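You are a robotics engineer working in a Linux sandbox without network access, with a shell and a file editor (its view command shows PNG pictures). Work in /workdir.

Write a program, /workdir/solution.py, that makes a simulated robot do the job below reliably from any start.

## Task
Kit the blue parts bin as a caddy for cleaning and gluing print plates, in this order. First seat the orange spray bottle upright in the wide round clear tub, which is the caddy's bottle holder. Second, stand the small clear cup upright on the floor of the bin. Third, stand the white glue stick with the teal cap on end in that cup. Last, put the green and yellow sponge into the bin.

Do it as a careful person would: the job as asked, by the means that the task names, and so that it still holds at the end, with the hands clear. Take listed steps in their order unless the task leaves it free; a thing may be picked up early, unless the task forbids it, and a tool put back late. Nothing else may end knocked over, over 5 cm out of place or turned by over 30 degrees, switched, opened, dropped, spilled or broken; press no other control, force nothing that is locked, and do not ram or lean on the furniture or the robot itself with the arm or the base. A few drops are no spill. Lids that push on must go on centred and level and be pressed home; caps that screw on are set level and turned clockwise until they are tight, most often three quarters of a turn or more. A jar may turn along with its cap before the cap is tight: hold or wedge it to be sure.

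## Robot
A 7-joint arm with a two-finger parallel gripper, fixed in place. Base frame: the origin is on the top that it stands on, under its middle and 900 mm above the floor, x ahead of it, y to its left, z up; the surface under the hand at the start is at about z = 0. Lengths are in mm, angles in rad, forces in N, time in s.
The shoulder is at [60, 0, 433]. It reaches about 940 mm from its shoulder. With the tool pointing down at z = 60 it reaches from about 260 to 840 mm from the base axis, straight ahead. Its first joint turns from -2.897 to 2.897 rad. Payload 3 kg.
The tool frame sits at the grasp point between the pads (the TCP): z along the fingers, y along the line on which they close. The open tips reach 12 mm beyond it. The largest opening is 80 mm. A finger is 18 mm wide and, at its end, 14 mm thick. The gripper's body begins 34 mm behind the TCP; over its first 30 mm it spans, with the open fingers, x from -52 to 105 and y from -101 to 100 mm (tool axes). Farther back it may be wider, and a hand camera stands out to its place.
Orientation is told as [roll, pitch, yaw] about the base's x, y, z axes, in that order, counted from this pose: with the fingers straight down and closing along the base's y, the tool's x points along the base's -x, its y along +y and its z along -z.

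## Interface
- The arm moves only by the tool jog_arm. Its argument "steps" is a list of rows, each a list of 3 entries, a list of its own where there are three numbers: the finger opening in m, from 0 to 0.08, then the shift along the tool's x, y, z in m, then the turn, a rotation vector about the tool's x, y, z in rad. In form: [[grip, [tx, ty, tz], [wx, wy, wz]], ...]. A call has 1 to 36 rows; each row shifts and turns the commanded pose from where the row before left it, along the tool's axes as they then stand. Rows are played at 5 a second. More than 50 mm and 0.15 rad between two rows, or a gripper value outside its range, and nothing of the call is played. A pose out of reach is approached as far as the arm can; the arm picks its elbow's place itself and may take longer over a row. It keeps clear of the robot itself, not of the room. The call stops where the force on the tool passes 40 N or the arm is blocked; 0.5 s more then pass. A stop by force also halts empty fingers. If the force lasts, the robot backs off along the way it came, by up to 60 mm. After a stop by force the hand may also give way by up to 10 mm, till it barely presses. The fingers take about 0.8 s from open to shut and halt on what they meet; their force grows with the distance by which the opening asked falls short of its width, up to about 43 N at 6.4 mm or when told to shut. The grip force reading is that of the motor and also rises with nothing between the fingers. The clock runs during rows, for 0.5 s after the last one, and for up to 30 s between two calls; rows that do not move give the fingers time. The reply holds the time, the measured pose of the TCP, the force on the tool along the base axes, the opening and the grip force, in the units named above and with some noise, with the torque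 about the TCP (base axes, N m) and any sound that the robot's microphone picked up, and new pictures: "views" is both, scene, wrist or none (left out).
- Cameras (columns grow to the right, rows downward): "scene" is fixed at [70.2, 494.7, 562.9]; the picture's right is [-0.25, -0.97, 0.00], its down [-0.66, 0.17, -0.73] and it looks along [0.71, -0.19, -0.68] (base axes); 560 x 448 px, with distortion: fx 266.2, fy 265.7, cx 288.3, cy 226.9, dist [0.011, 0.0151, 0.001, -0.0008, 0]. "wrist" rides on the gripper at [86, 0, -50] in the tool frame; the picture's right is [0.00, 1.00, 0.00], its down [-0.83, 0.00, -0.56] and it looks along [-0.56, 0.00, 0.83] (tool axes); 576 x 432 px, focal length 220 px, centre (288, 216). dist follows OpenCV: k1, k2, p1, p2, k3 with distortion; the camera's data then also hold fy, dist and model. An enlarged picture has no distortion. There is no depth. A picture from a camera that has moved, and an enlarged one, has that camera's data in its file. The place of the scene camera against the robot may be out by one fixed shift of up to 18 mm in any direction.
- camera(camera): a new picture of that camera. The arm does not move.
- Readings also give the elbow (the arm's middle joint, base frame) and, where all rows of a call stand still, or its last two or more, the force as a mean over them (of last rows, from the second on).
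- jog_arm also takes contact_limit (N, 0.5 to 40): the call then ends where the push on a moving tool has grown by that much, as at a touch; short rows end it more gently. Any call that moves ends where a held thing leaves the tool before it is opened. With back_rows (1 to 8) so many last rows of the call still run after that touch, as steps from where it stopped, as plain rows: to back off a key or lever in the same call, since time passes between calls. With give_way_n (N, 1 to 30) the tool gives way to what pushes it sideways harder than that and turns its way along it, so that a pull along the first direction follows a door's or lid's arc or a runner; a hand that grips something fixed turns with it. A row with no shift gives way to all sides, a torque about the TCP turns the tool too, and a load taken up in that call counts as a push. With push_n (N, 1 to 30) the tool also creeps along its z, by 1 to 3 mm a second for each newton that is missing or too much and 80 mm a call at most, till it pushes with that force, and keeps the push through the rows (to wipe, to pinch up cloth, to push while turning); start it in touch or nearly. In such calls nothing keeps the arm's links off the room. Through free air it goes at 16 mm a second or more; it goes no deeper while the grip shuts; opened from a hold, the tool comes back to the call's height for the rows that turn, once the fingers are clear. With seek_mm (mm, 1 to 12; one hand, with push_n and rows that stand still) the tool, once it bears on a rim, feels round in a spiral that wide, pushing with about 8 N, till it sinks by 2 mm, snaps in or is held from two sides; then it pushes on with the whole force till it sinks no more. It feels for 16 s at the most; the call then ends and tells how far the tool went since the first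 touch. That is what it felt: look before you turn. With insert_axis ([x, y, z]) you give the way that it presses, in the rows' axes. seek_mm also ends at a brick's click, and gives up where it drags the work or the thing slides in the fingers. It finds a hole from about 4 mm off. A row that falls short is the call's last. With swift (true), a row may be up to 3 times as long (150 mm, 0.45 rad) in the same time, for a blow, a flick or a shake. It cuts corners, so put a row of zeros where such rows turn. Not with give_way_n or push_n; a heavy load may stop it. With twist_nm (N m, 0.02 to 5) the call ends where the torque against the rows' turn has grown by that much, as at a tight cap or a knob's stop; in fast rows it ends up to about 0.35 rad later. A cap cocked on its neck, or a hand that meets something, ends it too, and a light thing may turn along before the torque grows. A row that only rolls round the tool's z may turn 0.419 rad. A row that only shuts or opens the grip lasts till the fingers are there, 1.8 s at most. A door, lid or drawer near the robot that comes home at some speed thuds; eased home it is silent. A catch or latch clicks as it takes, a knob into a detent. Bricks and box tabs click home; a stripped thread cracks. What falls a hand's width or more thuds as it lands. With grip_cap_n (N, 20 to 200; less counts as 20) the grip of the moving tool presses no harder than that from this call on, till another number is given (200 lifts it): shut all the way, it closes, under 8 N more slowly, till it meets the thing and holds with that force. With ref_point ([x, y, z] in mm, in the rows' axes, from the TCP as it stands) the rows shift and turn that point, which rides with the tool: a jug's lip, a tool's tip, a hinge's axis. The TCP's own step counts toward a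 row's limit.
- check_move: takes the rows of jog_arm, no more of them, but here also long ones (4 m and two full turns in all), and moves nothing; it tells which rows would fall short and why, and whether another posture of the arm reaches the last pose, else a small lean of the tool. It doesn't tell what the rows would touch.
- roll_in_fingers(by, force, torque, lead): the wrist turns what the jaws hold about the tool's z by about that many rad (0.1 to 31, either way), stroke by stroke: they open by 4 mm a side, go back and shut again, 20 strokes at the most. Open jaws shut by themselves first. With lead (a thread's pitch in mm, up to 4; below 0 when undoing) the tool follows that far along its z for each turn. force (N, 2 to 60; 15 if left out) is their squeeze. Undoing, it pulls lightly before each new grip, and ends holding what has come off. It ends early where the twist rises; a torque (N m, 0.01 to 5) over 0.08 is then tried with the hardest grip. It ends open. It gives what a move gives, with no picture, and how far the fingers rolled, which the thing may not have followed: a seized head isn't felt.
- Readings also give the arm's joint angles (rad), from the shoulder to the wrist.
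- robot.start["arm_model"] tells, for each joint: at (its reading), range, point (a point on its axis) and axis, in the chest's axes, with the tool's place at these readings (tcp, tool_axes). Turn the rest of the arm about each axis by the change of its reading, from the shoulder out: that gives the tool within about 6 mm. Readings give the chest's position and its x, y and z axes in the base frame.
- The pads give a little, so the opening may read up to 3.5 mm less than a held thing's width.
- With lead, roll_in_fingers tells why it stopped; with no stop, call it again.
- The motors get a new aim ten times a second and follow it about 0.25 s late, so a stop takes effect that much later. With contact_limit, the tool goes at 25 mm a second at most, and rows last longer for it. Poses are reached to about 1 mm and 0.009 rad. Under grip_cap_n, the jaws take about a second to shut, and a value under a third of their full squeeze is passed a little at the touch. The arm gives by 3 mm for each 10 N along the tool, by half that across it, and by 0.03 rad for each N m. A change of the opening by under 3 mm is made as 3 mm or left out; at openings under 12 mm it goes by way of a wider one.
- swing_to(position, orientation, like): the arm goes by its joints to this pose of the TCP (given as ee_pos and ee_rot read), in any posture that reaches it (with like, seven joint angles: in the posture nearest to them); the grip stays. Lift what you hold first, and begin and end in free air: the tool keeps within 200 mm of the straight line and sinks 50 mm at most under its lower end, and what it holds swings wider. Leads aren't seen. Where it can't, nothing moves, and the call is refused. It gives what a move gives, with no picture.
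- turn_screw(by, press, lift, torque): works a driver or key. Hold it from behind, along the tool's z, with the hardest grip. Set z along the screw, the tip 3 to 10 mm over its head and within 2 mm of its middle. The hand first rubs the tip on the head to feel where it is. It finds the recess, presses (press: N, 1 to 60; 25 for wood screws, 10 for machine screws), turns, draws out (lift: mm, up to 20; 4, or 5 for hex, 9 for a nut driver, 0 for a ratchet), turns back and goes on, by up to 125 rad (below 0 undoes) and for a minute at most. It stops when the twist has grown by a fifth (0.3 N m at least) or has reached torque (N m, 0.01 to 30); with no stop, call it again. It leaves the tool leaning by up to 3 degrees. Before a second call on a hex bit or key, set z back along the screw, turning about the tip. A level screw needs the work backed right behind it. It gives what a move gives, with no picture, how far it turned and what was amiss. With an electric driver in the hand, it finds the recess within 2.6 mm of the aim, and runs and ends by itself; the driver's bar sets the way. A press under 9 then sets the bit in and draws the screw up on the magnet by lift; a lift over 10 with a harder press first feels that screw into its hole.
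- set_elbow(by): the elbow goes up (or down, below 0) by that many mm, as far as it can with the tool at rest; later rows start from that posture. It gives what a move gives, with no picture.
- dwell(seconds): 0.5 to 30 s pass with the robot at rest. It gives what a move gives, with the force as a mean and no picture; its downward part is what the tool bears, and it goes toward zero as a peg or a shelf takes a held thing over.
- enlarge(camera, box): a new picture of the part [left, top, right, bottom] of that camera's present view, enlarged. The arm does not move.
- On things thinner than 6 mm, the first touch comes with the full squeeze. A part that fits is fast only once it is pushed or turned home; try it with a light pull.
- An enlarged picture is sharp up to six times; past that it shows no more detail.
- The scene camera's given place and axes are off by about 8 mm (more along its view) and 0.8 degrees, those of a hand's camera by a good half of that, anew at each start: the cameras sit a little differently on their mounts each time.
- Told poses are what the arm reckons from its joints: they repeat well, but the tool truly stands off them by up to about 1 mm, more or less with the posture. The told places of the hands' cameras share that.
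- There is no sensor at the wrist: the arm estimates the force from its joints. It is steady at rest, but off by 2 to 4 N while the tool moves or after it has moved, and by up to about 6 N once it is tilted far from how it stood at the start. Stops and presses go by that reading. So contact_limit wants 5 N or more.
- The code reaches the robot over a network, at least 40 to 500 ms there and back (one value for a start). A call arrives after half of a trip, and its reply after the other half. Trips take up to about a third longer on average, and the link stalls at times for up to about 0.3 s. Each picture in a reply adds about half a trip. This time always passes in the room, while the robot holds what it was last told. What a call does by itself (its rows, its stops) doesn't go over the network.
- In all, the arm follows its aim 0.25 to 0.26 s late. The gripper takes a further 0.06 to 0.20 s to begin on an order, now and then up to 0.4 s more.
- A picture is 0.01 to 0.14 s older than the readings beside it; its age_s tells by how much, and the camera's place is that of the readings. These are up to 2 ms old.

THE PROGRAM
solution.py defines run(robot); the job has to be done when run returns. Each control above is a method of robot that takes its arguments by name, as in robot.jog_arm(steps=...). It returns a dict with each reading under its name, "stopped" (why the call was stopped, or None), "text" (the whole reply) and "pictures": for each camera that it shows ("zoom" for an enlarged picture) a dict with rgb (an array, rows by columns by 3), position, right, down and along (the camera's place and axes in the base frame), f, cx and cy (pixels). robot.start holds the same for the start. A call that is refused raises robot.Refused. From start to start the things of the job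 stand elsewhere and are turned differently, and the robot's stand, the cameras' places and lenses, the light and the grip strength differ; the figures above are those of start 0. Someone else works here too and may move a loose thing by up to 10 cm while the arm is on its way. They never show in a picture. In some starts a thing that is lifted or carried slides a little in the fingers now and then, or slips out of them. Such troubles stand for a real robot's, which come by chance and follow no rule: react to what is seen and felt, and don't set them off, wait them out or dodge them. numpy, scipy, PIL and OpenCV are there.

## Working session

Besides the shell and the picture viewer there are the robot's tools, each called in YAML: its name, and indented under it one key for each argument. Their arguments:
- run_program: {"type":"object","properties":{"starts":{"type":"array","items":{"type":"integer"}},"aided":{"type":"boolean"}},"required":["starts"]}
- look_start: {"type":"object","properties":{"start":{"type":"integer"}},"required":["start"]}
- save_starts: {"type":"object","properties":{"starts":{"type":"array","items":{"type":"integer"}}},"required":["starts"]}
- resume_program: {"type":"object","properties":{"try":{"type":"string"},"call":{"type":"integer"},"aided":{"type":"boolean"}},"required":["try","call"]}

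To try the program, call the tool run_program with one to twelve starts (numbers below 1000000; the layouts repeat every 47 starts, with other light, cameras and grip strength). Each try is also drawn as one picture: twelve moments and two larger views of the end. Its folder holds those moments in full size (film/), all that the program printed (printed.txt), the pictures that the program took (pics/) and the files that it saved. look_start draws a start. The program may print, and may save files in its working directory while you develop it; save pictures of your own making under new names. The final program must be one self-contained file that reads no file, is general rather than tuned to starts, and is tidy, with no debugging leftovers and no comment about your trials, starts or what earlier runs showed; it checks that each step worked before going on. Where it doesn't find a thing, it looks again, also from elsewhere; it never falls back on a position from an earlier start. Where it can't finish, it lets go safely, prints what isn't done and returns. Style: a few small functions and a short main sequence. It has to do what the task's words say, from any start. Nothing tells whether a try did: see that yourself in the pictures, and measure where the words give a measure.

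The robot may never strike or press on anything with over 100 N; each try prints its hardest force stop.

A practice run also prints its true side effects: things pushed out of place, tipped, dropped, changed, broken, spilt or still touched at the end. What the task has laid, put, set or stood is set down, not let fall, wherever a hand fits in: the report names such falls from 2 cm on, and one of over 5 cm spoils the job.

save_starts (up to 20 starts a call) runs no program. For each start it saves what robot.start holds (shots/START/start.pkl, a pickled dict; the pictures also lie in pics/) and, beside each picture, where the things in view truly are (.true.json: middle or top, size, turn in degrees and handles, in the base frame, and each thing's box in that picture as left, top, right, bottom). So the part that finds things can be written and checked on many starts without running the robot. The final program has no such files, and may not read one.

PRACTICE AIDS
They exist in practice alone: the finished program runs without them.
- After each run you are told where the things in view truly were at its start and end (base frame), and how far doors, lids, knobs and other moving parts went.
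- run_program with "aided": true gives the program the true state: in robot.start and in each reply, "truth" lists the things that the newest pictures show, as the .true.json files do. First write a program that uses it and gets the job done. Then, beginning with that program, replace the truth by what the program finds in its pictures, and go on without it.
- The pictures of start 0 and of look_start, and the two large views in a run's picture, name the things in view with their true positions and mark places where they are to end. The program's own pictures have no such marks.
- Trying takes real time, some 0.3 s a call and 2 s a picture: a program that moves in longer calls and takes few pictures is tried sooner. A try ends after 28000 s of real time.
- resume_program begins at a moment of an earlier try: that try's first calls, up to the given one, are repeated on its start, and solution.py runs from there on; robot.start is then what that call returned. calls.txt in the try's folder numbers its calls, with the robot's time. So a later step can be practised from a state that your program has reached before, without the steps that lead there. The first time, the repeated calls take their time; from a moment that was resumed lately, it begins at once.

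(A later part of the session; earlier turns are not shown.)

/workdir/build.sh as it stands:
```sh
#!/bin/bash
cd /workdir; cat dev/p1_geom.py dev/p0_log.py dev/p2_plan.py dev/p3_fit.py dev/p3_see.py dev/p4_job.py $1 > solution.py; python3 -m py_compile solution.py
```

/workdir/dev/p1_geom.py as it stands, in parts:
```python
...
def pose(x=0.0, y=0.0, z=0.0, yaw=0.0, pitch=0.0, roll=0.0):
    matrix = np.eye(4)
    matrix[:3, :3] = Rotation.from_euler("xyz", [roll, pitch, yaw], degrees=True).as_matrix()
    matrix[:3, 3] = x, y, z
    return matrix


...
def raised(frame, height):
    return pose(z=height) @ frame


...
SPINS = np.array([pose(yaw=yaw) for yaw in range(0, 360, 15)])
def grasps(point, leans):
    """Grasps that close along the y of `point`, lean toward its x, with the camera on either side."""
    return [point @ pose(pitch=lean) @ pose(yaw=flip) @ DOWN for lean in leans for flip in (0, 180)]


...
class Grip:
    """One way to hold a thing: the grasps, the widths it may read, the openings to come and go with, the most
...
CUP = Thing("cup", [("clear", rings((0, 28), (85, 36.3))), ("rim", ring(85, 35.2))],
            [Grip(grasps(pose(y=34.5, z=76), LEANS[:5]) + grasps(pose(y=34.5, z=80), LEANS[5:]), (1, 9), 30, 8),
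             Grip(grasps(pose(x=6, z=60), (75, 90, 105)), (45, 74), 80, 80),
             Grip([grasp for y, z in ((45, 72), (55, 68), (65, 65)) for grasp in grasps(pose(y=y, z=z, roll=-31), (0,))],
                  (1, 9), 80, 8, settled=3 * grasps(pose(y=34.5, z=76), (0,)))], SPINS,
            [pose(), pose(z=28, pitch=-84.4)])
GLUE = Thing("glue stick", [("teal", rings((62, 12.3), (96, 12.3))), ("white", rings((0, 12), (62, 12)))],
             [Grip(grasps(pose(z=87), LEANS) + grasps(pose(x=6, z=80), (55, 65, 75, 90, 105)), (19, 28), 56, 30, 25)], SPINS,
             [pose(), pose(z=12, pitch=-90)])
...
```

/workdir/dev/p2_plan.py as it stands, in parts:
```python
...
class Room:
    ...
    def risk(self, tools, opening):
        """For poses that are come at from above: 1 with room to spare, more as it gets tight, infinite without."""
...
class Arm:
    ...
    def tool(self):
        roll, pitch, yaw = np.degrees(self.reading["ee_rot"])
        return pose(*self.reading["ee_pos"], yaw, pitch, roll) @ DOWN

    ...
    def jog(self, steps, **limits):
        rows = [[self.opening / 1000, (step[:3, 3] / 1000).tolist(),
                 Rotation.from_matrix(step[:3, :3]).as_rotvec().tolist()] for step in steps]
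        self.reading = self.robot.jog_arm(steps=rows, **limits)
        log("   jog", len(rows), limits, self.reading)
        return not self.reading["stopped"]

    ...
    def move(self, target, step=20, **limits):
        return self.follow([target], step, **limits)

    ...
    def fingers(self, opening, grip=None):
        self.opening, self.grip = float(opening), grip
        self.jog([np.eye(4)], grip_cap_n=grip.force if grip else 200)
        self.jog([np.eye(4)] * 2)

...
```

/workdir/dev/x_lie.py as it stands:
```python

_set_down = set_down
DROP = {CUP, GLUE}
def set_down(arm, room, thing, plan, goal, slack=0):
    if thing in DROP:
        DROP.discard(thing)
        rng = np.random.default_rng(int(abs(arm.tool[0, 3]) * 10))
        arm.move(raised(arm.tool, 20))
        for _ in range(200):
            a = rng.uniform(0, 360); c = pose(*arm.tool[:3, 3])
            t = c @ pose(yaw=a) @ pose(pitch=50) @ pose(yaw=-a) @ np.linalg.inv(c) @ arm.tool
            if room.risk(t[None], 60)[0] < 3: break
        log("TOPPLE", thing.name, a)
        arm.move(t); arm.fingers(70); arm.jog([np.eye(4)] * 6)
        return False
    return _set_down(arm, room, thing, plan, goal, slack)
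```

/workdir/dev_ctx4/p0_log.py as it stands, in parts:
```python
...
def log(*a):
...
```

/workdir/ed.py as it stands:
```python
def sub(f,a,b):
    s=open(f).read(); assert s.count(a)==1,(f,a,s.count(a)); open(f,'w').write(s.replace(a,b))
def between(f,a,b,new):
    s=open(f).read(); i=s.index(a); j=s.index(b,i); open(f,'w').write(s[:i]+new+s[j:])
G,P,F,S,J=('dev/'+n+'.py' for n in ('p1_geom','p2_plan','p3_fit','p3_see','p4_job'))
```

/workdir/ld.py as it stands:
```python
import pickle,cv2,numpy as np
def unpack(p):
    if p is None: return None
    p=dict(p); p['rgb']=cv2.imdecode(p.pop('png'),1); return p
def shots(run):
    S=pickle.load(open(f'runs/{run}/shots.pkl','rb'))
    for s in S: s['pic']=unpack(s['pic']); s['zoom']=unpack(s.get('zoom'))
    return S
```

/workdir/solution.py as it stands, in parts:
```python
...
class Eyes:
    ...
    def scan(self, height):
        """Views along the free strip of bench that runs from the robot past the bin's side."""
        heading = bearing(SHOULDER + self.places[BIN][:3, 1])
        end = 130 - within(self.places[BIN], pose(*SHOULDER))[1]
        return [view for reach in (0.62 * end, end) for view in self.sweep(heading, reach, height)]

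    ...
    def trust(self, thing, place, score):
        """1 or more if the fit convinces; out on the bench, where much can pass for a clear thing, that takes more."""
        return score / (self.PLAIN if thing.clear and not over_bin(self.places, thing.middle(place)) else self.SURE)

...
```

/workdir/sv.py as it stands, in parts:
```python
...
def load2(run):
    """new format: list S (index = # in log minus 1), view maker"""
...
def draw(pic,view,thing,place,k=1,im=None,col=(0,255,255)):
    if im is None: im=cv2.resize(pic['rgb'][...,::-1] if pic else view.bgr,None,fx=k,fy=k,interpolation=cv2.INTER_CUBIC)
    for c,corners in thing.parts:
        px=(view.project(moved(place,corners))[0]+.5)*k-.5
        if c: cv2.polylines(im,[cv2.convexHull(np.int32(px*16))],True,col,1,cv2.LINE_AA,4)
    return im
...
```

```bash
cd /workdir && cat t20.py; cat t17.py
```

```text
# feasibility of recovery: thing at random poses
from offplan import *
mode=sys.argv[1]; rng=np.random.default_rng(int(sys.argv[2])); N=int(sys.argv[3])
n={'cup':1,'cuplie':1,'glue':2,'bottle':0,'sponge':3}[mode]; st=STEPS[n]; th=st.thing
for _ in range(N):
    k=rng.integers(47); e=layout(k); P=e.places
    if bin_is_far(P):
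        d=pose(*(P[BIN][:3,:3]@[-6,-44,0])); P[BIN]=d@P[BIN]; P[TUB]=d@P[TUB]
    for s in STEPS[:n]:
        sh=tub_shove(P); P[s.thing]=s.goals(P)[0]
        if s.thing is BOTTLE: P[TUB]=pose(*sh)@P[TUB]
    p0=P.pop(th)
    for _ in range(1000):
        if mode=='cup':
            a=rng.uniform(0,6.283); d=rng.uniform(55,90); p=pose(d*np.cos(a),d*np.sin(a))@p0
        else:
            c=p0[:2,3]+rng.uniform(0,.7)*(P[BIN][:2,3]-p0[:2,3])+rng.normal(0,50,2)
            rest=th.rests[rng.integers(1,len(th.rests))]; p=pose(*c,0,rng.uniform(0,360))@pose(*-th.middle(rest)[:2])@rest
        me=stamp(np.zeros(CELLS,np.float32),[(th,p)],1)>0
        if (stamp(e.bare,P.items(),0)[me]>0).all(): break
    P[th]=p; out=[f"{k} r{radius(p):.0f} {within(P[BIN],pose(*th.middle(p)))[:2].round()}"]
    for i in range(5):
        pl=make_plan(st,e)
        if pl is None:
            out.append('NONE'); room=Room(e,th)
            from t17 import why
            ws=[(w.min(1).max(),gi,j,w[w.min(1).argmax()]) for gi,g in enumerate(th.grips) for j,gr in enumerate(g.grasps) for w in [why(room,P[th]@th.twins@gr,g.opening)]]
            out+= [f"\n      {gi} {j} {w}" for _,gi,j,w in sorted(ws,key=lambda x:-x[0])[:3]]; break
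        room=Room(e,th); a=P[th]@pl.twin@pl.grasp; b=pl.goal@pl.held
        r=room.risk(a[None],pl.grip.opening)[0], room.risk(raised(b,st.slack*pl.final)[None],pl.grip.parting)[0]
        lean=lambda t:np.degrees(np.arccos(-t[2,2].clip(-1,1)))
        out.append(f"g{[g is pl.grip for g in th.grips].index(True)} {r[0]:.1f}/{r[1]:.1f} L{lean(a):.0f}/{lean(b):.0f}"+(" lie" if pl.goal[2,2]<.5 and th is not SPONGE else "")+" >")
        P[th]=pl.goal
        if pl.final: break
    else: out.append('LOOP')
    print(' '.join(out),flush=True)
from offplan import *
import re
def state(run,upto=10**9):
    S,V=load2(run); b,h,P=[s for s in S if s['tag']=='maps'][0]['data']
    N={x.name:x for x in NAMES.values()}; e=Eyes.__new__(Eyes); e.places={N[k]:v for k,v in P.items()}; e.bare=b; e.clutter=h; e.snags=[]
    for l in open(f'runs/{run}/log.txt'):
        m=re.match(r'see #(\d+) (study|near by|confirm) (.*) ([0-9.]+) \[(.*?)\] rpy\[(.*?)\]',l)
        if m and int(m[1])<=upto and float(m[4])>0.3:
            r=eval(m[6]); e.places[N[m[3]]]=pose(*eval(m[5]),r[2],r[1],r[0])
    return e
def why(room,tools,opening):
    return np.c_[reach_margin(tools),reach_margin(raised(tools,40))+8,lowest(tools,np.vstack(HAND))-3,lowest(tools,np.vstack(finger_points(opening)))-1,clearance(tools,opening,room.points)-1]
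np.set_printoptions(suppress=True,precision=1,linewidth=200)
if __name__=='__main__':
    e=state('013_start27'); P=e.places; I=np.linalg.inv(P[BIN])
    for t,p in P.items(): print(t.name,fmt(I@p))
    goals=sponge_goals(P); print(len(goals)); room=Room(e,SPONGE); g=SPONGE.grips[1]
    res=[]
    for i,gr in enumerate(g.grasps):
        w=why(room,raised(goals@gr,17),g.parting); k=w.min(1).argmax(); res.append((w[k].min(),i,w[k],fmt(I@goals[k])))
    for r in sorted(res,key=lambda r:-r[0])[:4]: print(r)
    e=state('013_start10'); P=e.places; room=Room(e,GLUE); g=GLUE.grips[0]; print(fmt(P[GLUE]))
    for i,gr in list(enumerate(g.grasps))[-6:]:
        w=why(room,P[GLUE]@SPINS@gr,g.opening); k=w.min(1).argmax(); print(i,w[k])
    e=state('013_start21'); P=e.places; room=Room(e,CUP); g=CUP.grips[0]; print(fmt(P[CUP]))
    for i,gr in list(enumerate(g.grasps))[-8:]:
        w=why(room,P[CUP]@SPINS@gr,g.opening); k=w.min(1).argmax(); print(i,w[k])
```

```bash
cd /workdir && (python t20.py glue 1 60 > o1.txt &) ; python - <<'E'
from ed import *
import time; time.sleep(8)
sub(G,'''grasps(pose(x=6, z=80), (55, 65, 75, 90, 105)), (19, 28), 56, 30, 25)], SPINS,''','''grasps(pose(x=6, z=80), (55, 65, 75, 90, 105)), (19, 28), 56, 30, 25),
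              Grip(grasps(pose(x=6, z=50), (60, 75, 90, 115)) + grasps(pose(x=6, z=15), (90, 115)), (19, 28), 44, 44, 25)], SPINS,''')
E
python t20.py glue 1 60 > o2.txt; sleep 20; grep -c -E "NONE|LOOP" o1.txt o2.txt; paste -d'#' <(grep -v "^  " o1.txt) <(grep -v "^  " o2.txt| cut -d']' -f2) | head -60
```

```text
o1.txt:6
o2.txt:2
22 r411 [-280. -156.] g0 1.1/1.8 L0/90 > g0 1.0/2.7 L0/0 ># g0 1.1/1.8 L0/90 > g0 1.0/2.7 L0/0 >
24 r198 [-306. -420.] g0 4.3/1.8 L0/90 > g0 1.1/2.8 L5/5 ># g0 4.3/1.8 L0/90 > g0 1.1/2.8 L5/5 >
21 r386 [-182. -373.] g0 17.7/1.8 L0/90 > g0 1.1/2.9 L18/18 ># g0 17.7/1.8 L0/90 > g0 1.1/2.9 L18/18 >
37 r271 [-254. -328.] g0 4.4/1.8 L0/90 > g0 1.0/2.7 L0/0 ># g0 4.4/1.8 L0/90 > g0 1.0/2.7 L0/0 >
27 r384 [-268. -366.] g0 3.4/1.4 L15/75 > g0 1.0/2.7 L0/0 ># g0 3.4/1.4 L15/75 > g0 1.0/2.7 L0/0 >
27 r370 [-218. -353.] g0 5.7/1.4 L15/75 > g0 1.0/2.7 L0/0 ># g0 5.7/1.4 L15/75 > g0 1.0/2.7 L0/0 >
34 r411 [-304. -209.] g0 3.1/1.5 L15/75 > g0 1.0/2.7 L0/0 ># g0 3.1/1.5 L15/75 > g0 1.0/2.7 L0/0 >
8 r449 [-218. -113.] g0 5.1/1.8 L0/90 > g0 1.0/2.7 L0/0 ># g0 5.1/1.8 L0/90 > g0 1.0/2.7 L0/0 >
3 r407 [-194. -334.] g0 6.4/1.1 L0/0 lie > g0 1.1/1.8 L0/90 > g0 1.1/2.8 L5/5 ># g1 5.5/1.1 L0/0 lie > g0 1.1/1.8 L0/90 > g0 1.1/2.8 L5/5 >
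38 r307 [-196. -337.] NONE # g1 9.1/1.1 L0/0 lie > g0 1.1/1.9 L0/90 > g0 1.0/2.7 L0/0 >
41 r364 [-219. -257.] g0 3.1/1.5 L15/75 > g0 1.0/2.7 L0/0 ># g0 3.1/1.5 L15/75 > g0 1.0/2.7 L0/0 >
45 r491 [ -88. -143.] g0 13.1/2.0 L0/90 > g0 1.0/2.7 L0/0 ># g0 13.1/2.0 L0/90 > g0 1.0/2.7 L0/0 >
0 r506 [-348.  -98.] g0 1.1/1.8 L0/90 > g0 1.0/2.7 L0/0 ># g0 1.1/1.8 L0/90 > g0 1.0/2.7 L0/0 >
2 r365 [-180. -453.] g0 21.5/1.8 L0/90 > g0 1.0/2.7 L0/0 ># g0 21.5/1.8 L0/90 > g0 1.0/2.7 L0/0 >
31 r440 [-238. -195.] g0 4.5/1.8 L0/90 > g0 1.0/2.7 L0/0 ># g0 4.5/1.8 L0/90 > g0 1.0/2.7 L0/0 >
46 r433 [-332. -210.] g0 1.1/1.8 L0/90 > g0 1.0/2.7 L0/0 ># g0 1.1/1.8 L0/90 > g0 1.0/2.7 L0/0 >
21 r267 [-196. -400.] g0 20.1/1.5 L15/75 > g0 1.1/2.9 L18/18 ># g1 11.2/3.8 L15/75 > g0 1.1/2.9 L18/18 >
25 r373 [-211. -284.] g0 17.7/1.8 L0/90 > g0 1.0/2.7 L0/0 ># g1 5.1/1.1 L0/0 lie > g0 1.2/1.9 L0/90 > g0 1.0/2.7 L0/0 >
29 r387 [-221. -363.] g0 5.2/1.8 L0/90 > g0 1.0/2.7 L0/0 ># g0 5.2/1.8 L0/90 > g0 1.0/2.7 L0/0 >
14 r228 [-213. -347.] g0 20.5/1.8 L0/90 > g0 1.0/2.7 L0/0 ># g0 20.5/1.8 L0/90 > g0 1.0/2.7 L0/0 >
43 r422 [-175. -195.] NONE # g1 14.9/3.8 L15/75 > g0 1.0/2.7 L0/0 >
11 r568 [ -91. -173.] g0 15.4/1.9 L0/90 > g0 1.1/2.9 L18/18 ># g0 15.4/1.9 L0/90 > g0 1.1/2.9 L18/18 >
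11 r322 [-240. -409.] g0 7.8/1.9 L0/90 > g0 1.1/2.9 L18/18 ># g0 7.8/1.9 L0/90 > g0 1.1/2.9 L18/18 >
31 r407 [-237. -160.] g0 1.3/1.8 L0/90 > g0 1.0/2.7 L0/0 ># g0 1.3/1.8 L0/90 > g0 1.0/2.7 L0/0 >
25 r355 [-206. -288.] g0 2.0/1.8 L0/90 > g0 1.0/2.7 L0/0 ># g0 2.0/1.8 L0/90 > g0 1.0/2.7 L0/0 >
23 r513 [-318. -193.] g0 1.3/1.9 L0/90 > g0 1.0/2.7 L0/0 ># g0 1.3/1.9 L0/90 > g0 1.0/2.7 L0/0 >
25 r371 [-238. -239.] g0 1.2/1.8 L0/90 > g0 1.0/2.7 L0/0 ># g0 1.2/1.8 L0/90 > g0 1.0/2.7 L0/0 >
30 r294 [-218. -423.] g0 5.7/1.8 L0/90 > g0 1.0/2.7 L0/0 ># g0 5.7/1.8 L0/90 > g0 1.0/2.7 L0/0 >
43 r378 [-205. -324.] g0 3.5/1.8 L0/90 > g0 1.0/2.7 L0/0 ># g0 3.5/1.8 L0/90 > g0 1.0/2.7 L0/0 >
39 r457 [-292. -159.] g0 2.9/1.8 L0/90 > g0 1.0/2.7 L0/0 ># g0 2.9/1.8 L0/90 > g0 1.0/2.7 L0/0 >
38 r446 [-116. -172.] NONE # g1 11.7/1.1 L0/0 lie > g0 4.2/1.9 L0/90 > g0 1.0/2.7 L0/0 >
5 r277 [-233. -433.] g0 11.3/1.5 L15/75 > g0 1.1/2.9 L18/18 ># g0 11.3/1.5 L15/75 > g0 1.1/2.9 L18/18 >
30 r377 [-211. -341.] g0 5.3/1.8 L0/90 > g0 1.0/2.7 L0/0 ># g0 5.3/1.8 L0/90 > g0 1.0/2.7 L0/0 >
38 r460 [-164. -133.] g0 16.4/1.3 L25/65 > g0 1.0/2.7 L0/0 ># g0 16.4/1.3 L25/65 > g0 1.0/2.7 L0/0 >
16 r437 [-202. -321.] g0 5.8/1.8 L0/90 > g0 1.1/2.9 L18/18 ># g0 5.8/1.8 L0/90 > g0 1.1/2.9 L18/18 >
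37 r251 [-249. -418.] g0 5.7/2.8 L15/15 lie > g0 1.1/1.8 L0/90 > g0 1.0/2.7 L0/0 ># g0 5.7/2.8 L15/15 lie > g0 1.1/1.8 L0/90 > g0 1.0/2.7 L0/0 >
2 r379 [-190. -427.] g0 20.0/1.8 L0/90 > g0 1.0/2.7 L0/0 ># g1 5.8/1.1 L0/0 lie > g0 1.1/1.8 L0/90 > g0 1.0/2.7 L0/0 >
45 r437 [-124. -171.] g0 21.4/1.6 L15/75 > g0 1.0/2.7 L0/0 ># g0 21.4/1.6 L15/75 > g0 1.0/2.7 L0/0 >
29 r403 [-345. -342.] g0 1.1/1.8 L0/90 > g0 1.0/2.7 L0/0 ># g0 1.1/1.8 L0/90 > g0 1.0/2.7 L0/0 >
44 r548 [-192. -111.] g0 1.3/1.8 L0/90 > g0 1.0/2.7 L0/0 ># g0 1.3/1.8 L0/90 > g0 1.0/2.7 L0/0 >
18 r236 [-210. -383.] g0 9.8/1.8 L0/90 > g0 1.0/2.7 L0/0 ># g0 9.8/1.8 L0/90 > g0 1.0/2.7 L0/0 >
10 r349 [-279. -226.] g0 3.0/1.5 L15/75 > g0 1.0/2.7 L0/0 ># g0 3.0/1.5 L15/75 > g0 1.0/2.7 L0/0 >
4 r423 [ -80. -203.] NONE # NONE 
16 r607 [-211. -131.] g0 5.7/1.8 L0/90 > g0 1.1/2.9 L18/18 ># g0 5.7/1.8 L0/90 > g0 1.1/2.9 L18/18 >
30 r261 [-184. -470.] g0 20.2/1.8 L0/90 > g0 1.0/2.7 L0/0 ># g1 8.9/1.1 L0/0 lie > g0 1.2/1.8 L0/90 > g0 1.0/2.7 L0/0 >
11 r208 [-181. -472.] g0 21.1/2.4 L35/55 > g0 1.1/2.9 L18/18 ># g0 21.1/2.4 L35/55 > g0 1.1/2.9 L18/18 >
4 r474 [ -77. -199.] g0 23.6/1.8 L0/90 > g0 1.0/2.7 L0/0 ># g0 23.6/1.8 L0/90 > g0 1.0/2.7 L0/0 >
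36 r643 [-204.  -47.] g0 1.1/2.0 L0/90 > g0 1.0/2.7 L0/0 ># g0 1.1/2.0 L0/90 > g0 1.0/2.7 L0/0 >
45 r431 [-187. -142.] g0 10.3/1.1 L0/0 lie > g0 4.5/1.9 L0/90 > g0 1.0/2.7 L0/0 ># g1 1.1/1.1 L0/0 lie > g0 4.4/1.9 L0/90 > g0 1.0/2.7 L0/0 >
27 r477 [-231. -318.] g0 1.1/1.8 L0/90 > g0 1.0/2.7 L0/0 ># g0 1.1/1.8 L0/90 > g0 1.0/2.7 L0/0 >
3 r226 [-213. -418.] g0 8.3/1.8 L0/90 > g0 1.1/2.8 L5/5 ># g0 8.3/1.8 L0/90 > g0 1.1/2.8 L5/5 >
30 r293 [-193. -432.] g0 10.1/1.8 L0/90 > g0 1.0/2.7 L0/0 ># g1 7.3/3.8 L15/75 > g0 1.0/2.7 L0/0 >
0 r660 [-247.   10.] g0 4.8/1.8 L0/90 > g0 1.0/2.7 L0/0 ># g0 4.8/1.8 L0/90 > g0 1.0/2.7 L0/0 >
40 r648 [-178.  -11.] NONE # g1 19.5/1.1 L0/0 lie > g0 1.1/1.8 L0/90 > g0 1.0/2.7 L0/0 >
23 r546 [-286. -135.] g0 2.0/2.1 L0/90 > g0 1.0/2.7 L0/0 ># g0 2.0/2.1 L0/90 > g0 1.0/2.7 L0/0 >
5 r370 [-215. -326.] g0 10.2/1.8 L0/90 > g0 1.1/2.9 L18/18 ># g0 10.2/1.8 L0/90 > g0 1.1/2.9 L18/18 >
43 r413 [-203. -200.] g0 2.8/1.8 L0/90 > g0 1.0/2.7 L0/0 ># g0 2.8/1.8 L0/90 > g0 1.0/2.7 L0/0 >
11 r379 [-189. -376.] g0 17.9/1.9 L0/90 > g0 1.1/2.9 L18/18 ># g0 17.9/1.9 L0/90 > g0 1.1/2.9 L18/18 >
19 r557 [-313.  -58.] g0 1.6/1.9 L0/90 > g0 1.0/2.7 L0/0 ># g0 1.6/1.9 L0/90 > g0 1.0/2.7 L0/0 >
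1 r208 [-223. -437.] NONE # NONE 
```

```bash
cd /workdir && ./build.sh && grep -n -A4 "^GLUE" solution.py && grep -n -B1 -A5 "def lower_load" solution.py
```

```text
162:GLUE = Thing("glue stick", [("teal", rings((62, 12.3), (96, 12.3))), ("white", rings((0, 12), (62, 12)))],
163-             [Grip(grasps(pose(z=87), LEANS) + grasps(pose(x=6, z=80), (55, 65, 75, 90, 105)), (19, 28), 56, 30, 25),
164-              Grip(grasps(pose(x=6, z=50), (60, 75, 90, 115)) + grasps(pose(x=6, z=15), (90, 115)), (19, 28), 44, 44, 25)], SPINS,
165-             [pose(), pose(z=12, pitch=-90)])
166-SPONGE = Thing("sponge", [("yellow", pad(45, 31, (-17, 8))), ("green", pad(45, 31, (8, 16)))],
1027-
1028:def lower_load(arm, most):
1029-    """Lower whatever is held, straight down, till it touches."""
1030-    if arm.holding:
1031-        arm.move(raised(arm.tool, -most), 5, contact_limit=8)
1032-
1033-
```

```bash
cd /workdir && cat > dev/x_lie.py <<'E'

_set_down = set_down
DROP = {CUP, GLUE}
def set_down(arm, room, thing, plan, goal, slack=0):
    if thing in DROP:
        DROP.discard(thing)
        rng = np.random.default_rng(int(abs(arm.tool[0, 3]) * 10))
        arm.move(raised(arm.tool, 20))
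        for _ in range(600):
            a = rng.uniform(0, 360); c = pose(*arm.tool[:3, 3])
            t = c @ pose(yaw=a) @ pose(pitch=85 if thing is CUP else 50) @ pose(yaw=-a) @ np.linalg.inv(c) @ arm.tool
            if room.risk(t[None], 60)[0] < 3: break
        else: t = arm.tool
        log("TOPPLE", thing.name, a)
        arm.move(t); arm.fingers(70); arm.move(t @ pose(z=-40)); arm.jog([np.eye(4)] * 6)
        return False
    return _set_down(arm, room, thing, plan, goal, slack)
E
./build.sh dev/x_lie.py; python -c "import solution"
```

```text
(no output)
```

run_program:
  starts: [19,8,27]
  aided: true

```text
start 19: the program ran to its end; ended at 989 s after 432 calls; force stops 1, the hardest at 68 N; side effects: glue stick on the floor; batch chick was pushed out of place; picture: runs/020_start19/film.png
truly, at the start (base frame, mm): alcohol spray bottle middle [335.0, 251.0, 112.0], turned -176.0 degrees; sample tub middle [672.0, 247.0, 45.0], turned -135.0 degrees; rinsing cup middle [506.0, 413.0, 43.0], turned -155.0 degrees; sample bin top [707.0, 283.0, 4.0], turned -45.0 degrees; glue stick middle [399.0, 457.0, 49.0], turned 148.0 degrees; sponge middle [523.0, 240.0, 16.0]; parts bin middle [707.0, 283.0, 63.0], turned -45.0 degrees; small spray bottle trigger middle [366.0, 253.0, 180.0], turned to -0.0 degrees (shut 0.0, open 20.0); filament spool middle [450.0, -393.0, 563.0], turned -135.0 degrees; filament spool middle [775.0, -68.0, 563.0], turned -135.0 degrees; kitchen scale middle [364.0, -25.0, 9.0], turned -135.0 degrees; squirrel figurine middle [505.0, 13.0, 28.0], turned 175.0 degrees; kitchen scale tare button middle [264.0, -3.0, 19.0], slid to -0.0 (shut 0.0, open 2.0); plastic scraper middle [415.0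, 97.0, 6.0], turned -135.0 degrees; toy sailboat middle [319.0, -157.0, 24.0], turned -125.0 degrees; cracked print middle [264.0, -104.0, 14.0], turned -155.0 degrees
truly, at the end (base frame, mm): alcohol spray bottle middle [671.0, 234.0, 120.0], turned 120.0 degrees; sample tub middle [672.0, 248.0, 45.0], turned -135.0 degrees; rinsing cup middle [736.0, 351.0, 47.0], turned 77.0 degrees; glue stick middle [294.0, 344.0, -887.0], turned 10.0 degrees; sponge middle [523.0, 240.0, 16.0]; parts bin middle [707.0, 283.0, 63.0], turned -45.0 degrees; plastic scraper middle [415.0, 97.0, 6.0], turned -135.0 degrees; kitchen scale tare button middle [264.0, -3.0, 19.0], slid to -0.0 (shut 0.0, open 2.0); sanding block middle [460.0, 148.0, 15.0], turned -47.0 degrees; kitchen scale middle [364.0, -25.0, 9.0], turned -135.0 degrees; squirrel figurine middle [505.0, 13.0, 28.0], turned 175.0 degrees; cracked print middle [208.0, -48.0, 17.0], turned -120.0 degrees; cracked print middle [264.0, -104.0, 14.0], turned -155.0 degrees; printed box lid middle [587.0, 120.0, 11.0], turned -135.0 degrees; small spray bottle trigger middle [686.0, 207.0, 188.0], turned to -0.0 degrees (shut 0.0, open 20.0); green gear middle [165.0, -85.0, 11.0], turned to -0.0 degrees (shut 0.0, open 360.0)
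truly, parts that move: small spray bottle trigger turns from 0 (shut) to 20 (open) degrees: -0 at the start, -0 to -0 on the way, -0 at the end; kitchen scale tare button slides from 0 (shut) to 2 (open) mm: -0 at the start, -0 to -0 on the way, -0 at the end; dryer lid turns from 0 (shut) to 100 (open) degrees: -0 at the start, -0 to -0 on the way, -0 at the end; dryer heat dial turns from -45 (shut) to 45 (open) degrees: -45 at the start, -45 to -45 on the way, -45 at the end; green gear turns from 0 (shut) to 360 (open) degrees: -0 at the start, -0 to -0 on the way, -0 at the end; green gear turns from 0 (shut) to 360 (open) degrees: -0 at the start, -0 to -0 on the way, -0 at the end; green sun gear turns from 0 (shut) to 360 (open) degrees: 0 at the start, 0 to 0 on the way, 0 at the end; green gear turns from 0 (shut) to 360 (open) degrees: -0 at the start, -0 to -0 on the way, -0 at the end
Stopped: the glue stick did not get to its place
Not done: stand the glue stick in the cup
Not done: put the sponge into the bin

start 8: the program ran to its end; ended at 1005 s after 445 calls; force stops 0; side effects: none; picture: runs/020_start8/film.png
truly, at the start (base frame, mm): alcohol spray bottle middle [420.0, 341.0, 112.0], turned 164.0 degrees; sample tub middle [636.0, 212.0, 45.0], turned -135.0 degrees; rinsing cup middle [539.0, 442.0, 43.0], turned -123.0 degrees; sample bin top [672.0, 248.0, 4.0], turned -45.0 degrees; glue stick middle [300.0, 306.0, 49.0], turned 65.0 degrees; sponge middle [488.0, 205.0, 16.0]; parts bin middle [672.0, 248.0, 63.0], turned -45.0 degrees; filament spool middle [740.0, -103.0, 563.0], turned -135.0 degrees; squirrel figurine middle [470.0, -23.0, 28.0], turned 175.0 degrees; kitchen scale middle [329.0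, -60.0, 9.0], turned -135.0 degrees; plastic scraper middle [380.0, 62.0, 6.0], turned -135.0 degrees; sanding block middle [424.0, 113.0, 15.0], turned -47.0 degrees; printed box lid middle [552.0, 85.0, 11.0], turned -135.0 degrees; small spray bottle trigger middle [449.0, 333.0, 180.0], turned to -0.0 degrees (shut 0.0, open 20.0); filament spool middle [495.0, -240.0, 34.0], turned -115.0 degrees; kitchen scale tare button middle [229.0, -38.0, 19.0], slid to -0.0 (shut 0.0, open 2.0)
truly, at the end (base frame, mm): alcohol spray bottle middle [637.0, 202.0, 120.0], turned 120.0 degrees; sample tub middle [636.0, 212.0, 45.0], turned -135.0 degrees; rinsing cup middle [700.0, 315.0, 47.0], turned 92.0 degrees; sample bin top [672.0, 248.0, 4.0], turned -45.0 degrees; glue stick middle [700.0, 315.0, 57.0], turned 103.0 degrees; sponge middle [725.0, 257.0, 52.0]; parts bin middle [672.0, 248.0, 63.0], turned -45.0 degrees; small spray bottle trigger middle [652.0, 175.0, 188.0], turned to -0.0 degrees (shut 0.0, open 20.0); penguin figurine middle [619.0, 350.0, 27.0], turned -87.0 degrees; fox figurine middle [562.0, 322.0, 25.0], turned -135.0 degrees; gnome figurine middle [648.0, 405.0, 37.0], turned -150.0 degrees; chick figurine middle [532.0, 289.0, 20.0], turned -105.0 degrees; owl figurine middle [684.0, 446.0, 30.0], turned -125.0 degrees; printed box lid middle [552.0, 85.0, 11.0], turned -135.0 degrees; scrap tin middle [661.0, 32.0, 30.0], turned -135.0 degrees; sanding block middle [424.0, 113.0, 15.0], turned -47.0 degrees
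truly, parts that move: small spray bottle trigger turns from 0 (shut) to 20 (open) degrees: -0 at the start, -0 to -0 on the way, -0 at the end; kitchen scale tare button slides from 0 (shut) to 2 (open) mm: -0 at the start, -0 to -0 on the way, -0 at the end

start 27: the program ran to its end; ended at 940 s after 455 calls; force stops 0; side effects: none; picture: runs/020_start27/film.png
truly, at the start (base frame, mm): alcohol spray bottle middle [313.0, 329.0, 112.0], turned 62.0 degrees; sample tub middle [778.0, 354.0, 45.0], turned -135.0 degrees; rinsing cup middle [515.0, 388.0, 43.0], turned 51.0 degrees; sample bin top [813.0, 389.0, 4.0], turned -45.0 degrees; glue stick middle [321.0, 229.0, 49.0], turned 122.0 degrees; sponge middle [629.0, 347.0, 16.0]; parts bin middle [813.0, 389.0, 63.0], turned -45.0 degrees; kitchen scale middle [470.0, 81.0, 9.0], turned -135.0 degrees; kitchen scale tare button middle [371.0, 103.0, 19.0], slid to -0.0 (shut 0.0, open 2.0); small spray bottle trigger middle [298.0, 302.0, 180.0], turned to -0.0 degrees (shut 0.0, open 20.0); cracked print middle [370.0, 2.0, 14.0], turned -155.0 degrees; toy sailboat middle [425.0, -51.0, 24.0], turned -125.0 degrees; squirrel figurine middle [611.0, 119.0, 28.0], turned 175.0 degrees; cracked print middle [314.0, 58.0, 17.0], turned -120.0 degrees; plastic scraper middle [521.0, 203.0, 6.0], turned -135.0 degrees; dryer lid middle [361.0, -219.0, 110.0], turned to -0.0 degrees (shut 0.0, open 100.0)
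truly, at the end (base frame, mm): alcohol spray bottle middle [808.0, 381.0, 120.0], turned -168.0 degrees; sample tub middle [804.0, 375.0, 45.0], turned -123.0 degrees; rinsing cup middle [705.0, 329.0, 47.0], turned 29.0 degrees; sample bin top [777.0, 362.0, 4.0], turned -45.0 degrees; glue stick middle [705.0, 330.0, 57.0], turned 30.0 degrees; sponge middle [756.0, 290.0, 52.0]; parts bin middle [777.0, 362.0, 63.0], turned -45.0 degrees; small spray bottle trigger middle [838.0, 387.0, 188.0], turned to -0.0 degrees (shut 0.0, open 20.0); fox figurine middle [705.0, 468.0, 25.0], turned -145.0 degrees; chick figurine middle [673.0, 430.0, 20.0], turned -105.0 degrees; penguin figurine middle [748.0, 509.0, 27.0], turned -115.0 degrees; gnome figurine middle [789.0, 547.0, 37.0], turned -150.0 degrees; printed box lid middle [682.0, 216.0, 11.0], turned -135.0 degrees; owl figurine middle [825.0, 588.0, 30.0], turned -125.0 degrees; scrap tin middle [803.0, 173.0, 30.0], turned -135.0 degrees; sanding block middle [566.0, 255.0, 15.0], turned -47.0 degrees
truly, parts that move: kitchen scale tare button slides from 0 (shut) to 2 (open) mm: -0 at the start, -0 to -0 on the way, -0 at the end; small spray bottle trigger turns from 0 (shut) to 20 (open) degrees: -0 at the start, -0 to -0 on the way, -0 at the end; dryer lid turns from 0 (shut) to 100 (open) degrees: -0 at the start, -0 to -0 on the way, -0 at the end; green gear turns from 0 (shut) to 360 (open) degrees: -0 at the start, -0 to -0 on the way, -0 at the end; green gear turns from 0 (shut) to 360 (open) degrees: -0 at the start, -0 to -0 on the way, -0 at the end; green sun gear turns from 0 (shut) to 360 (open) degrees: 0 at the start, 0 to 0 on the way, 0 at the end; green gear turns from 0 (shut)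 to 360 (open) degrees: -0 at the start, -0 to -0 on the way, -0 at the end; green gear turns from 0 (shut) to 360 (open) degrees: -0 at the start, -0 to -0 on the way, -0 at the end
```

```bash
cd /workdir && ./sh.sh 020_start{19,8,27}; awk '/TOPPLE glue/{f=1} f' runs/020_start19/log.txt | grep -E "TOPPLE|^see|STOP|^plan|  grasp|search|sound|heard" | sed -E 's/ q=\[[^]]*\]//; s/np.float64//g' | cut -c1-210 | head -50
```

```text
=== 020_start19
 | spra t1.0 l1.0 d2.0 G24.2 short-3.0  | cup t1.0 l2.6 d3.6 [#26 conf cup 0.02 e[26.4, 36.7, 0.0]] [#29 stud cup 0.03 e[43.3, 51.3, 0.0]]  | cup t1.0 l2.6 d3.6 G4.7 STOP(11 {} t=281.0 [508.2, 371.1, 133.1] in row 11: the force on the tool passed) SOUND  heard: thud, thud | stops so far: 1, the hardest at 68 N LOST cup [#36 stud cup 0.22 e[12.0, 16.1, -0.9]]  | cup t1.1 l2.6 dinf S9.0[1.1] G68.6 short-3.0  | cup t1.0 l2.6 d3.6 G5.1 short13.0  | glue t1.0 l2.7 d3.7 [#51 conf glue 0.00 e[106.0, 112.3, 935.0]] [#54 stud glue 0.00 e[106.0, 112.3, 935.0]]  | glue tinf l2.7 dinf [#57 stud glue 0.20 e[300.7, -15.7, 899.0]] [#69 stud glue 0.10 e[-39.3, -541.5, 899.0]]  | glue t2.2 l2.7 d5.0 [#70 conf glue 0.16 e[160.9, -422.8, 926.2]] [#73 stud glue 0.16 e[152.4, -422.9, 926.2]]  | glue t20.8 l2.7 dinf S28.4[22.4] [#74 conf glue 0.28 e[21.2, -297.3, 899.0]] [#77 stud glue 0.45 e[21.1, -295.9, 899.0]]  | glue t20.8 l2.7 dinf S28.4[22.4] [#78 conf glue 0.27 e[18.7, -297.3, 899.0]] [#81 stud glue 0.45 e[21.1, -296.0, 899.0]]  | glue t20.8 l2.7 dinf S28.4[22.4] [#82 conf glue 0.28 e[20.5, -297.5, 899.0]] [#85 stud glue 0.46 e[20.9, -296.1, 899.0]]  | glue t20.8 l2.7 dinf S28.4[22.4] [#86 conf glue 0.30 e[19.3, -297.3, 899.0]] [#89 stud glue 0.47 e[21.2, -296.2, 899.0]]  | glue t20.8 l2.7 dinf S28.4[22.4] [#90 conf glue 0.29 e[20.2, -298.0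, 899.0]] [#93 stud glue 0.46 e[21.2, -296.3, 899.0]]  | glue t20.8 l2.7 dinf S28.4[22.4] [#94 conf glue 0.29 e[20.7, -297.6, 899.0]] [#97 stud glue 0.46 e[21.2, -296.1, 899.0]]
Stopped: the glue stick did not get to its place
Not done: stand the glue stick in the cup
Not done: put the sponge into the bin
=== 020_start8
 | spra t1.0 l1.0 d2.0 G24.0 SLID spray bottle STOP(6 {'contact_limit': 8} t=186.8 [412.0, 342.9, 214.8] in row 5: the force on the tool changed)  | spra t1.0 l1.0 d2.0 G24.0 short-3.0  | cup t1.0 l2.6 d3.6 G4.8 LOST cup  | cup t1.1 l2.6 d3.6 G5.0 short13.0  | glue t1.0 l2.7 d3.7 G25.0 LOST glue stick [#52 stud glue 0.19 e[-6.9, -36.7, 35.0]]  | glue t1.1 l2.7 dinf S9.2[3.] G24.0 short-3.0 STOP(32 {} t=535.4 [397.2, 346.0, 106.0] in row 10: the held thing left the tool) LOST glue stick [#59 stud glue 0.01 e[-64.9, 39.5, 35.0]]  | glue t1.1 l2.7 dinf S10.2[3.7] [#61 conf glue 0.03 e[51.0, -43.8, -1.0]] [#64 stud glue 0.44 e[17.7, -13.1, -1.0]]  | glue t1.1 l2.7 dinf S7.6[1.1] G23.8 STOP(4 {} t=660.5 [394.2, 351.9, 44.4] in row 4: the held thing left the tool;) SLID glue stick  | glue t1.1 l2.7 dinf S7.6[1.1] G23.8 short-3.0  | glue t1.0 l2.7 d3.7 G25.0 short-2.0  | spon t4.7 l2.6 dinf S11.1[4.7] G41.2 short-3.0  | spon t1.0 l2.6 d3.6 G18.5 short12.0
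=== 020_start27
G3.0  | spra t1.0 l1.1 d2.1 G24.0 short-3.0  | cup t1.0 l2.6 d3.6 G4.6 LOST cup SOUND  heard: thud [#36 stud cup 0.02 e[193.1, 20.7, 9.5]]  | cup t1.2 l2.6 dinf S8.5[1.7] G68.2 short-3.0  | cup t1.0 l2.6 d3.6 [#45 conf cup 0.12 e[19.0, -50.4, 0.0]] [#48 stud cup 0.05 e[28.2, -44.0, 0.0]]  | cup t1.0 l2.6 d3.6 G3.9 short13.0  | glue t1.0 l2.7 d3.8 G25.1 LOST glue stick [#62 stud glue -0.00 e[-75.9, -26.4, 35.0]]  | glue t1.3 l2.7 dinf S11.6[5.1] G23.8 short-3.0  | glue t1.0 l2.7 d3.8 G24.8 short-2.0  | spon t9.2 l7.9 dinf S26.3[9.2]  | spon t6.9 l7.9 dinf S18.6[6.9] G40.9 short-3.0  | spon t1.0 l7.9 d8.9 STOP(1 {'grip_cap_n': 200} t=891.9 [435.7, 437.3, 87.0] in row 1: the held thing left the tool;) G18.1 short17.0
```

```bash
cd /workdir && grep -E "^see #(54|77) " runs/020_start19/log.txt | cut -c1-150; python - <<'E'
from sv import *
import re
S,V=load2('020_start19'); ims=[]
for n in (54,77):
    L=[re.match(r'see #(\d+) (study|near by|tilted) (.*) ([0-9.]+) \[(.*?)\] rpy\[(.*?)\]',l) for l in open('runs/020_start19/log.txt') if l.startswith(f'see #{n} ')]
    m=max([m for m in L if m],key=lambda m:float(m[4])); r=eval(m[6]); p=pose(*eval(m[5]),r[2],r[1],r[0])
    ims.append(np.hstack([cv2.resize(draw(None,V(i),GLUE,p),(500,400)) for i in (n-3,n-2,n-1)]))
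cv2.imwrite('m.png',np.vstack(ims))
E
cat runs/01[2-9]*/log.txt runs/020*/log.txt | python -c "
import sys,re,collections
d=collections.defaultdict(list)
for l in sys.stdin:
    m=re.match(r'see #\d+ (near by|study|survey|confirm) ([a-z ]+) ([0-9.-]+) \[(.*?)\].*?err \[(.*?)\]',l)
    if not m: continue
    e=[float(x) for x in m[5].split(',')]; z=float(m[4].split(',')[2]); ok=max(map(abs,e))<6
    inbin={'cup':z>2 and z<10,'glue stick':abs(z-8)<1,'spray bottle':z>3,'sponge':z>50}.get(m[2],1)
    if ok: d[m[2],m[1],bool(inbin)].append(float(m[3]))
for k in sorted(d): print(k,len(d[k]),sorted(d[k])[:8],'..',max(d[k]))
"
```

```text
see #54 study glue stick 0.00 [400.0, 456.3, 0.0] rpy[0.0, 0.0, -58.7] err [106.0, 112.3, 935.0] tilt 90
see #54 near by glue stick 0.39 [598.3, 371.9, 12.0] rpy[105.7, -90.0, 0.0] err [317.2, -18.4, 899.0] tilt 90
see #54 tilted glue stick 0.42 [603.3, 371.1, 6.6] rpy[-78.6, -59.3, -178.1] err [319.0, -19.7, 898.4] tilt 90
see #54 tilted glue stick 0.22 [412.8, 585.0, -5.4] rpy[-79.5, -38.2, -54.8] err [154.2, 272.7, 888.5] tilt 90
see #54 tilted glue stick 0.17 [374.7, 543.1, 1.0] rpy[-126.1, -41.1, 146.1] err [43.7, 177.2, 866.7] tilt 90
see #77 study glue stick 0.45 [281.6, 13.8, 12.0] rpy[-134.4, -90.0, 0.0] err [21.1, -295.9, 899.0] tilt 90
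('bin', 'confirm', True) 12 [0.5, 0.51, 0.52, 0.58, 0.6, 0.61, 0.62, 0.62] .. 0.65
('bin', 'study', True) 146 [0.43, 0.43, 0.43, 0.43, 0.43, 0.43, 0.44, 0.44] .. 0.64
('cup', 'confirm', False) 118 [0.41, 0.48, 0.49, 0.5, 0.51, 0.51, 0.51, 0.52] .. 0.76
('cup', 'near by', False) 14 [0.57, 0.6, 0.62, 0.65, 0.66, 0.66, 0.66, 0.67] .. 0.71
('cup', 'near by', True) 3 [0.41, 0.41, 0.42] .. 0.42
('cup', 'study', False) 31 [0.61, 0.64, 0.65, 0.67, 0.69, 0.69, 0.69, 0.69] .. 0.73
('cup', 'study', True) 76 [0.36, 0.36, 0.38, 0.39, 0.39, 0.41, 0.43, 0.44] .. 0.6
('cup', 'survey', False) 32 [0.36, 0.47, 0.47, 0.48, 0.48, 0.5, 0.5, 0.5] .. 0.66
('glue stick', 'confirm', False) 85 [0.43, 0.44, 0.46, 0.5, 0.51, 0.53, 0.53, 0.55] .. 0.89
('glue stick', 'near by', False) 7 [0.71, 0.74, 0.75, 0.78, 0.78, 0.78, 0.8] .. 0.8
('glue stick', 'study', False) 26 [0.57, 0.59, 0.6, 0.61, 0.61, 0.63, 0.63, 0.67] .. 0.82
('glue stick', 'study', True) 48 [0.48, 0.48, 0.49, 0.49, 0.5, 0.5, 0.5, 0.5] .. 0.61
('glue stick', 'survey', False) 34 [0.42, 0.42, 0.42, 0.43, 0.43, 0.43, 0.44, 0.44] .. 0.66
('sponge', 'confirm', False) 97 [0.43, 0.45, 0.49, 0.5, 0.52, 0.52, 0.52, 0.52] .. 0.88
('sponge', 'near by', True) 4 [0.41, 0.42, 0.43, 0.44] .. 0.44
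('sponge', 'study', False) 35 [0.46, 0.48, 0.49, 0.5, 0.51, 0.52, 0.53, 0.53] .. 0.6
('sponge', 'study', True) 23 [0.41, 0.42, 0.43, 0.44, 0.45, 0.45, 0.45, 0.45] .. 0.57
('sponge', 'survey', False) 34 [0.49, 0.5, 0.5, 0.5, 0.51, 0.51, 0.51, 0.51] .. 0.58
('spray bottle', 'confirm', False) 67 [0.39, 0.44, 0.49, 0.49, 0.5, 0.55, 0.56, 0.56] .. 0.72
('spray bottle', 'near by', False) 1 [0.42] .. 0.42
('spray bottle', 'near by', True) 19 [0.27, 0.28, 0.29, 0.3, 0.3, 0.3, 0.3, 0.31] .. 0.39
('spray bottle', 'study', False) 2 [0.42, 0.54] .. 0.54
('spray bottle', 'study', True) 108 [0.34, 0.35, 0.35, 0.35, 0.36, 0.36, 0.36, 0.37] .. 0.5
('spray bottle', 'survey', False) 34 [0.35, 0.39, 0.43, 0.43, 0.43, 0.43, 0.44, 0.44] .. 0.54
('tub', 'near by', True) 12 [0.46, 0.5, 0.56, 0.56, 0.56, 0.57, 0.59, 0.59] .. 0.62
('tub', 'study', True) 137 [0.32, 0.34, 0.39, 0.4, 0.4, 0.4, 0.4, 0.4] .. 0.6
```

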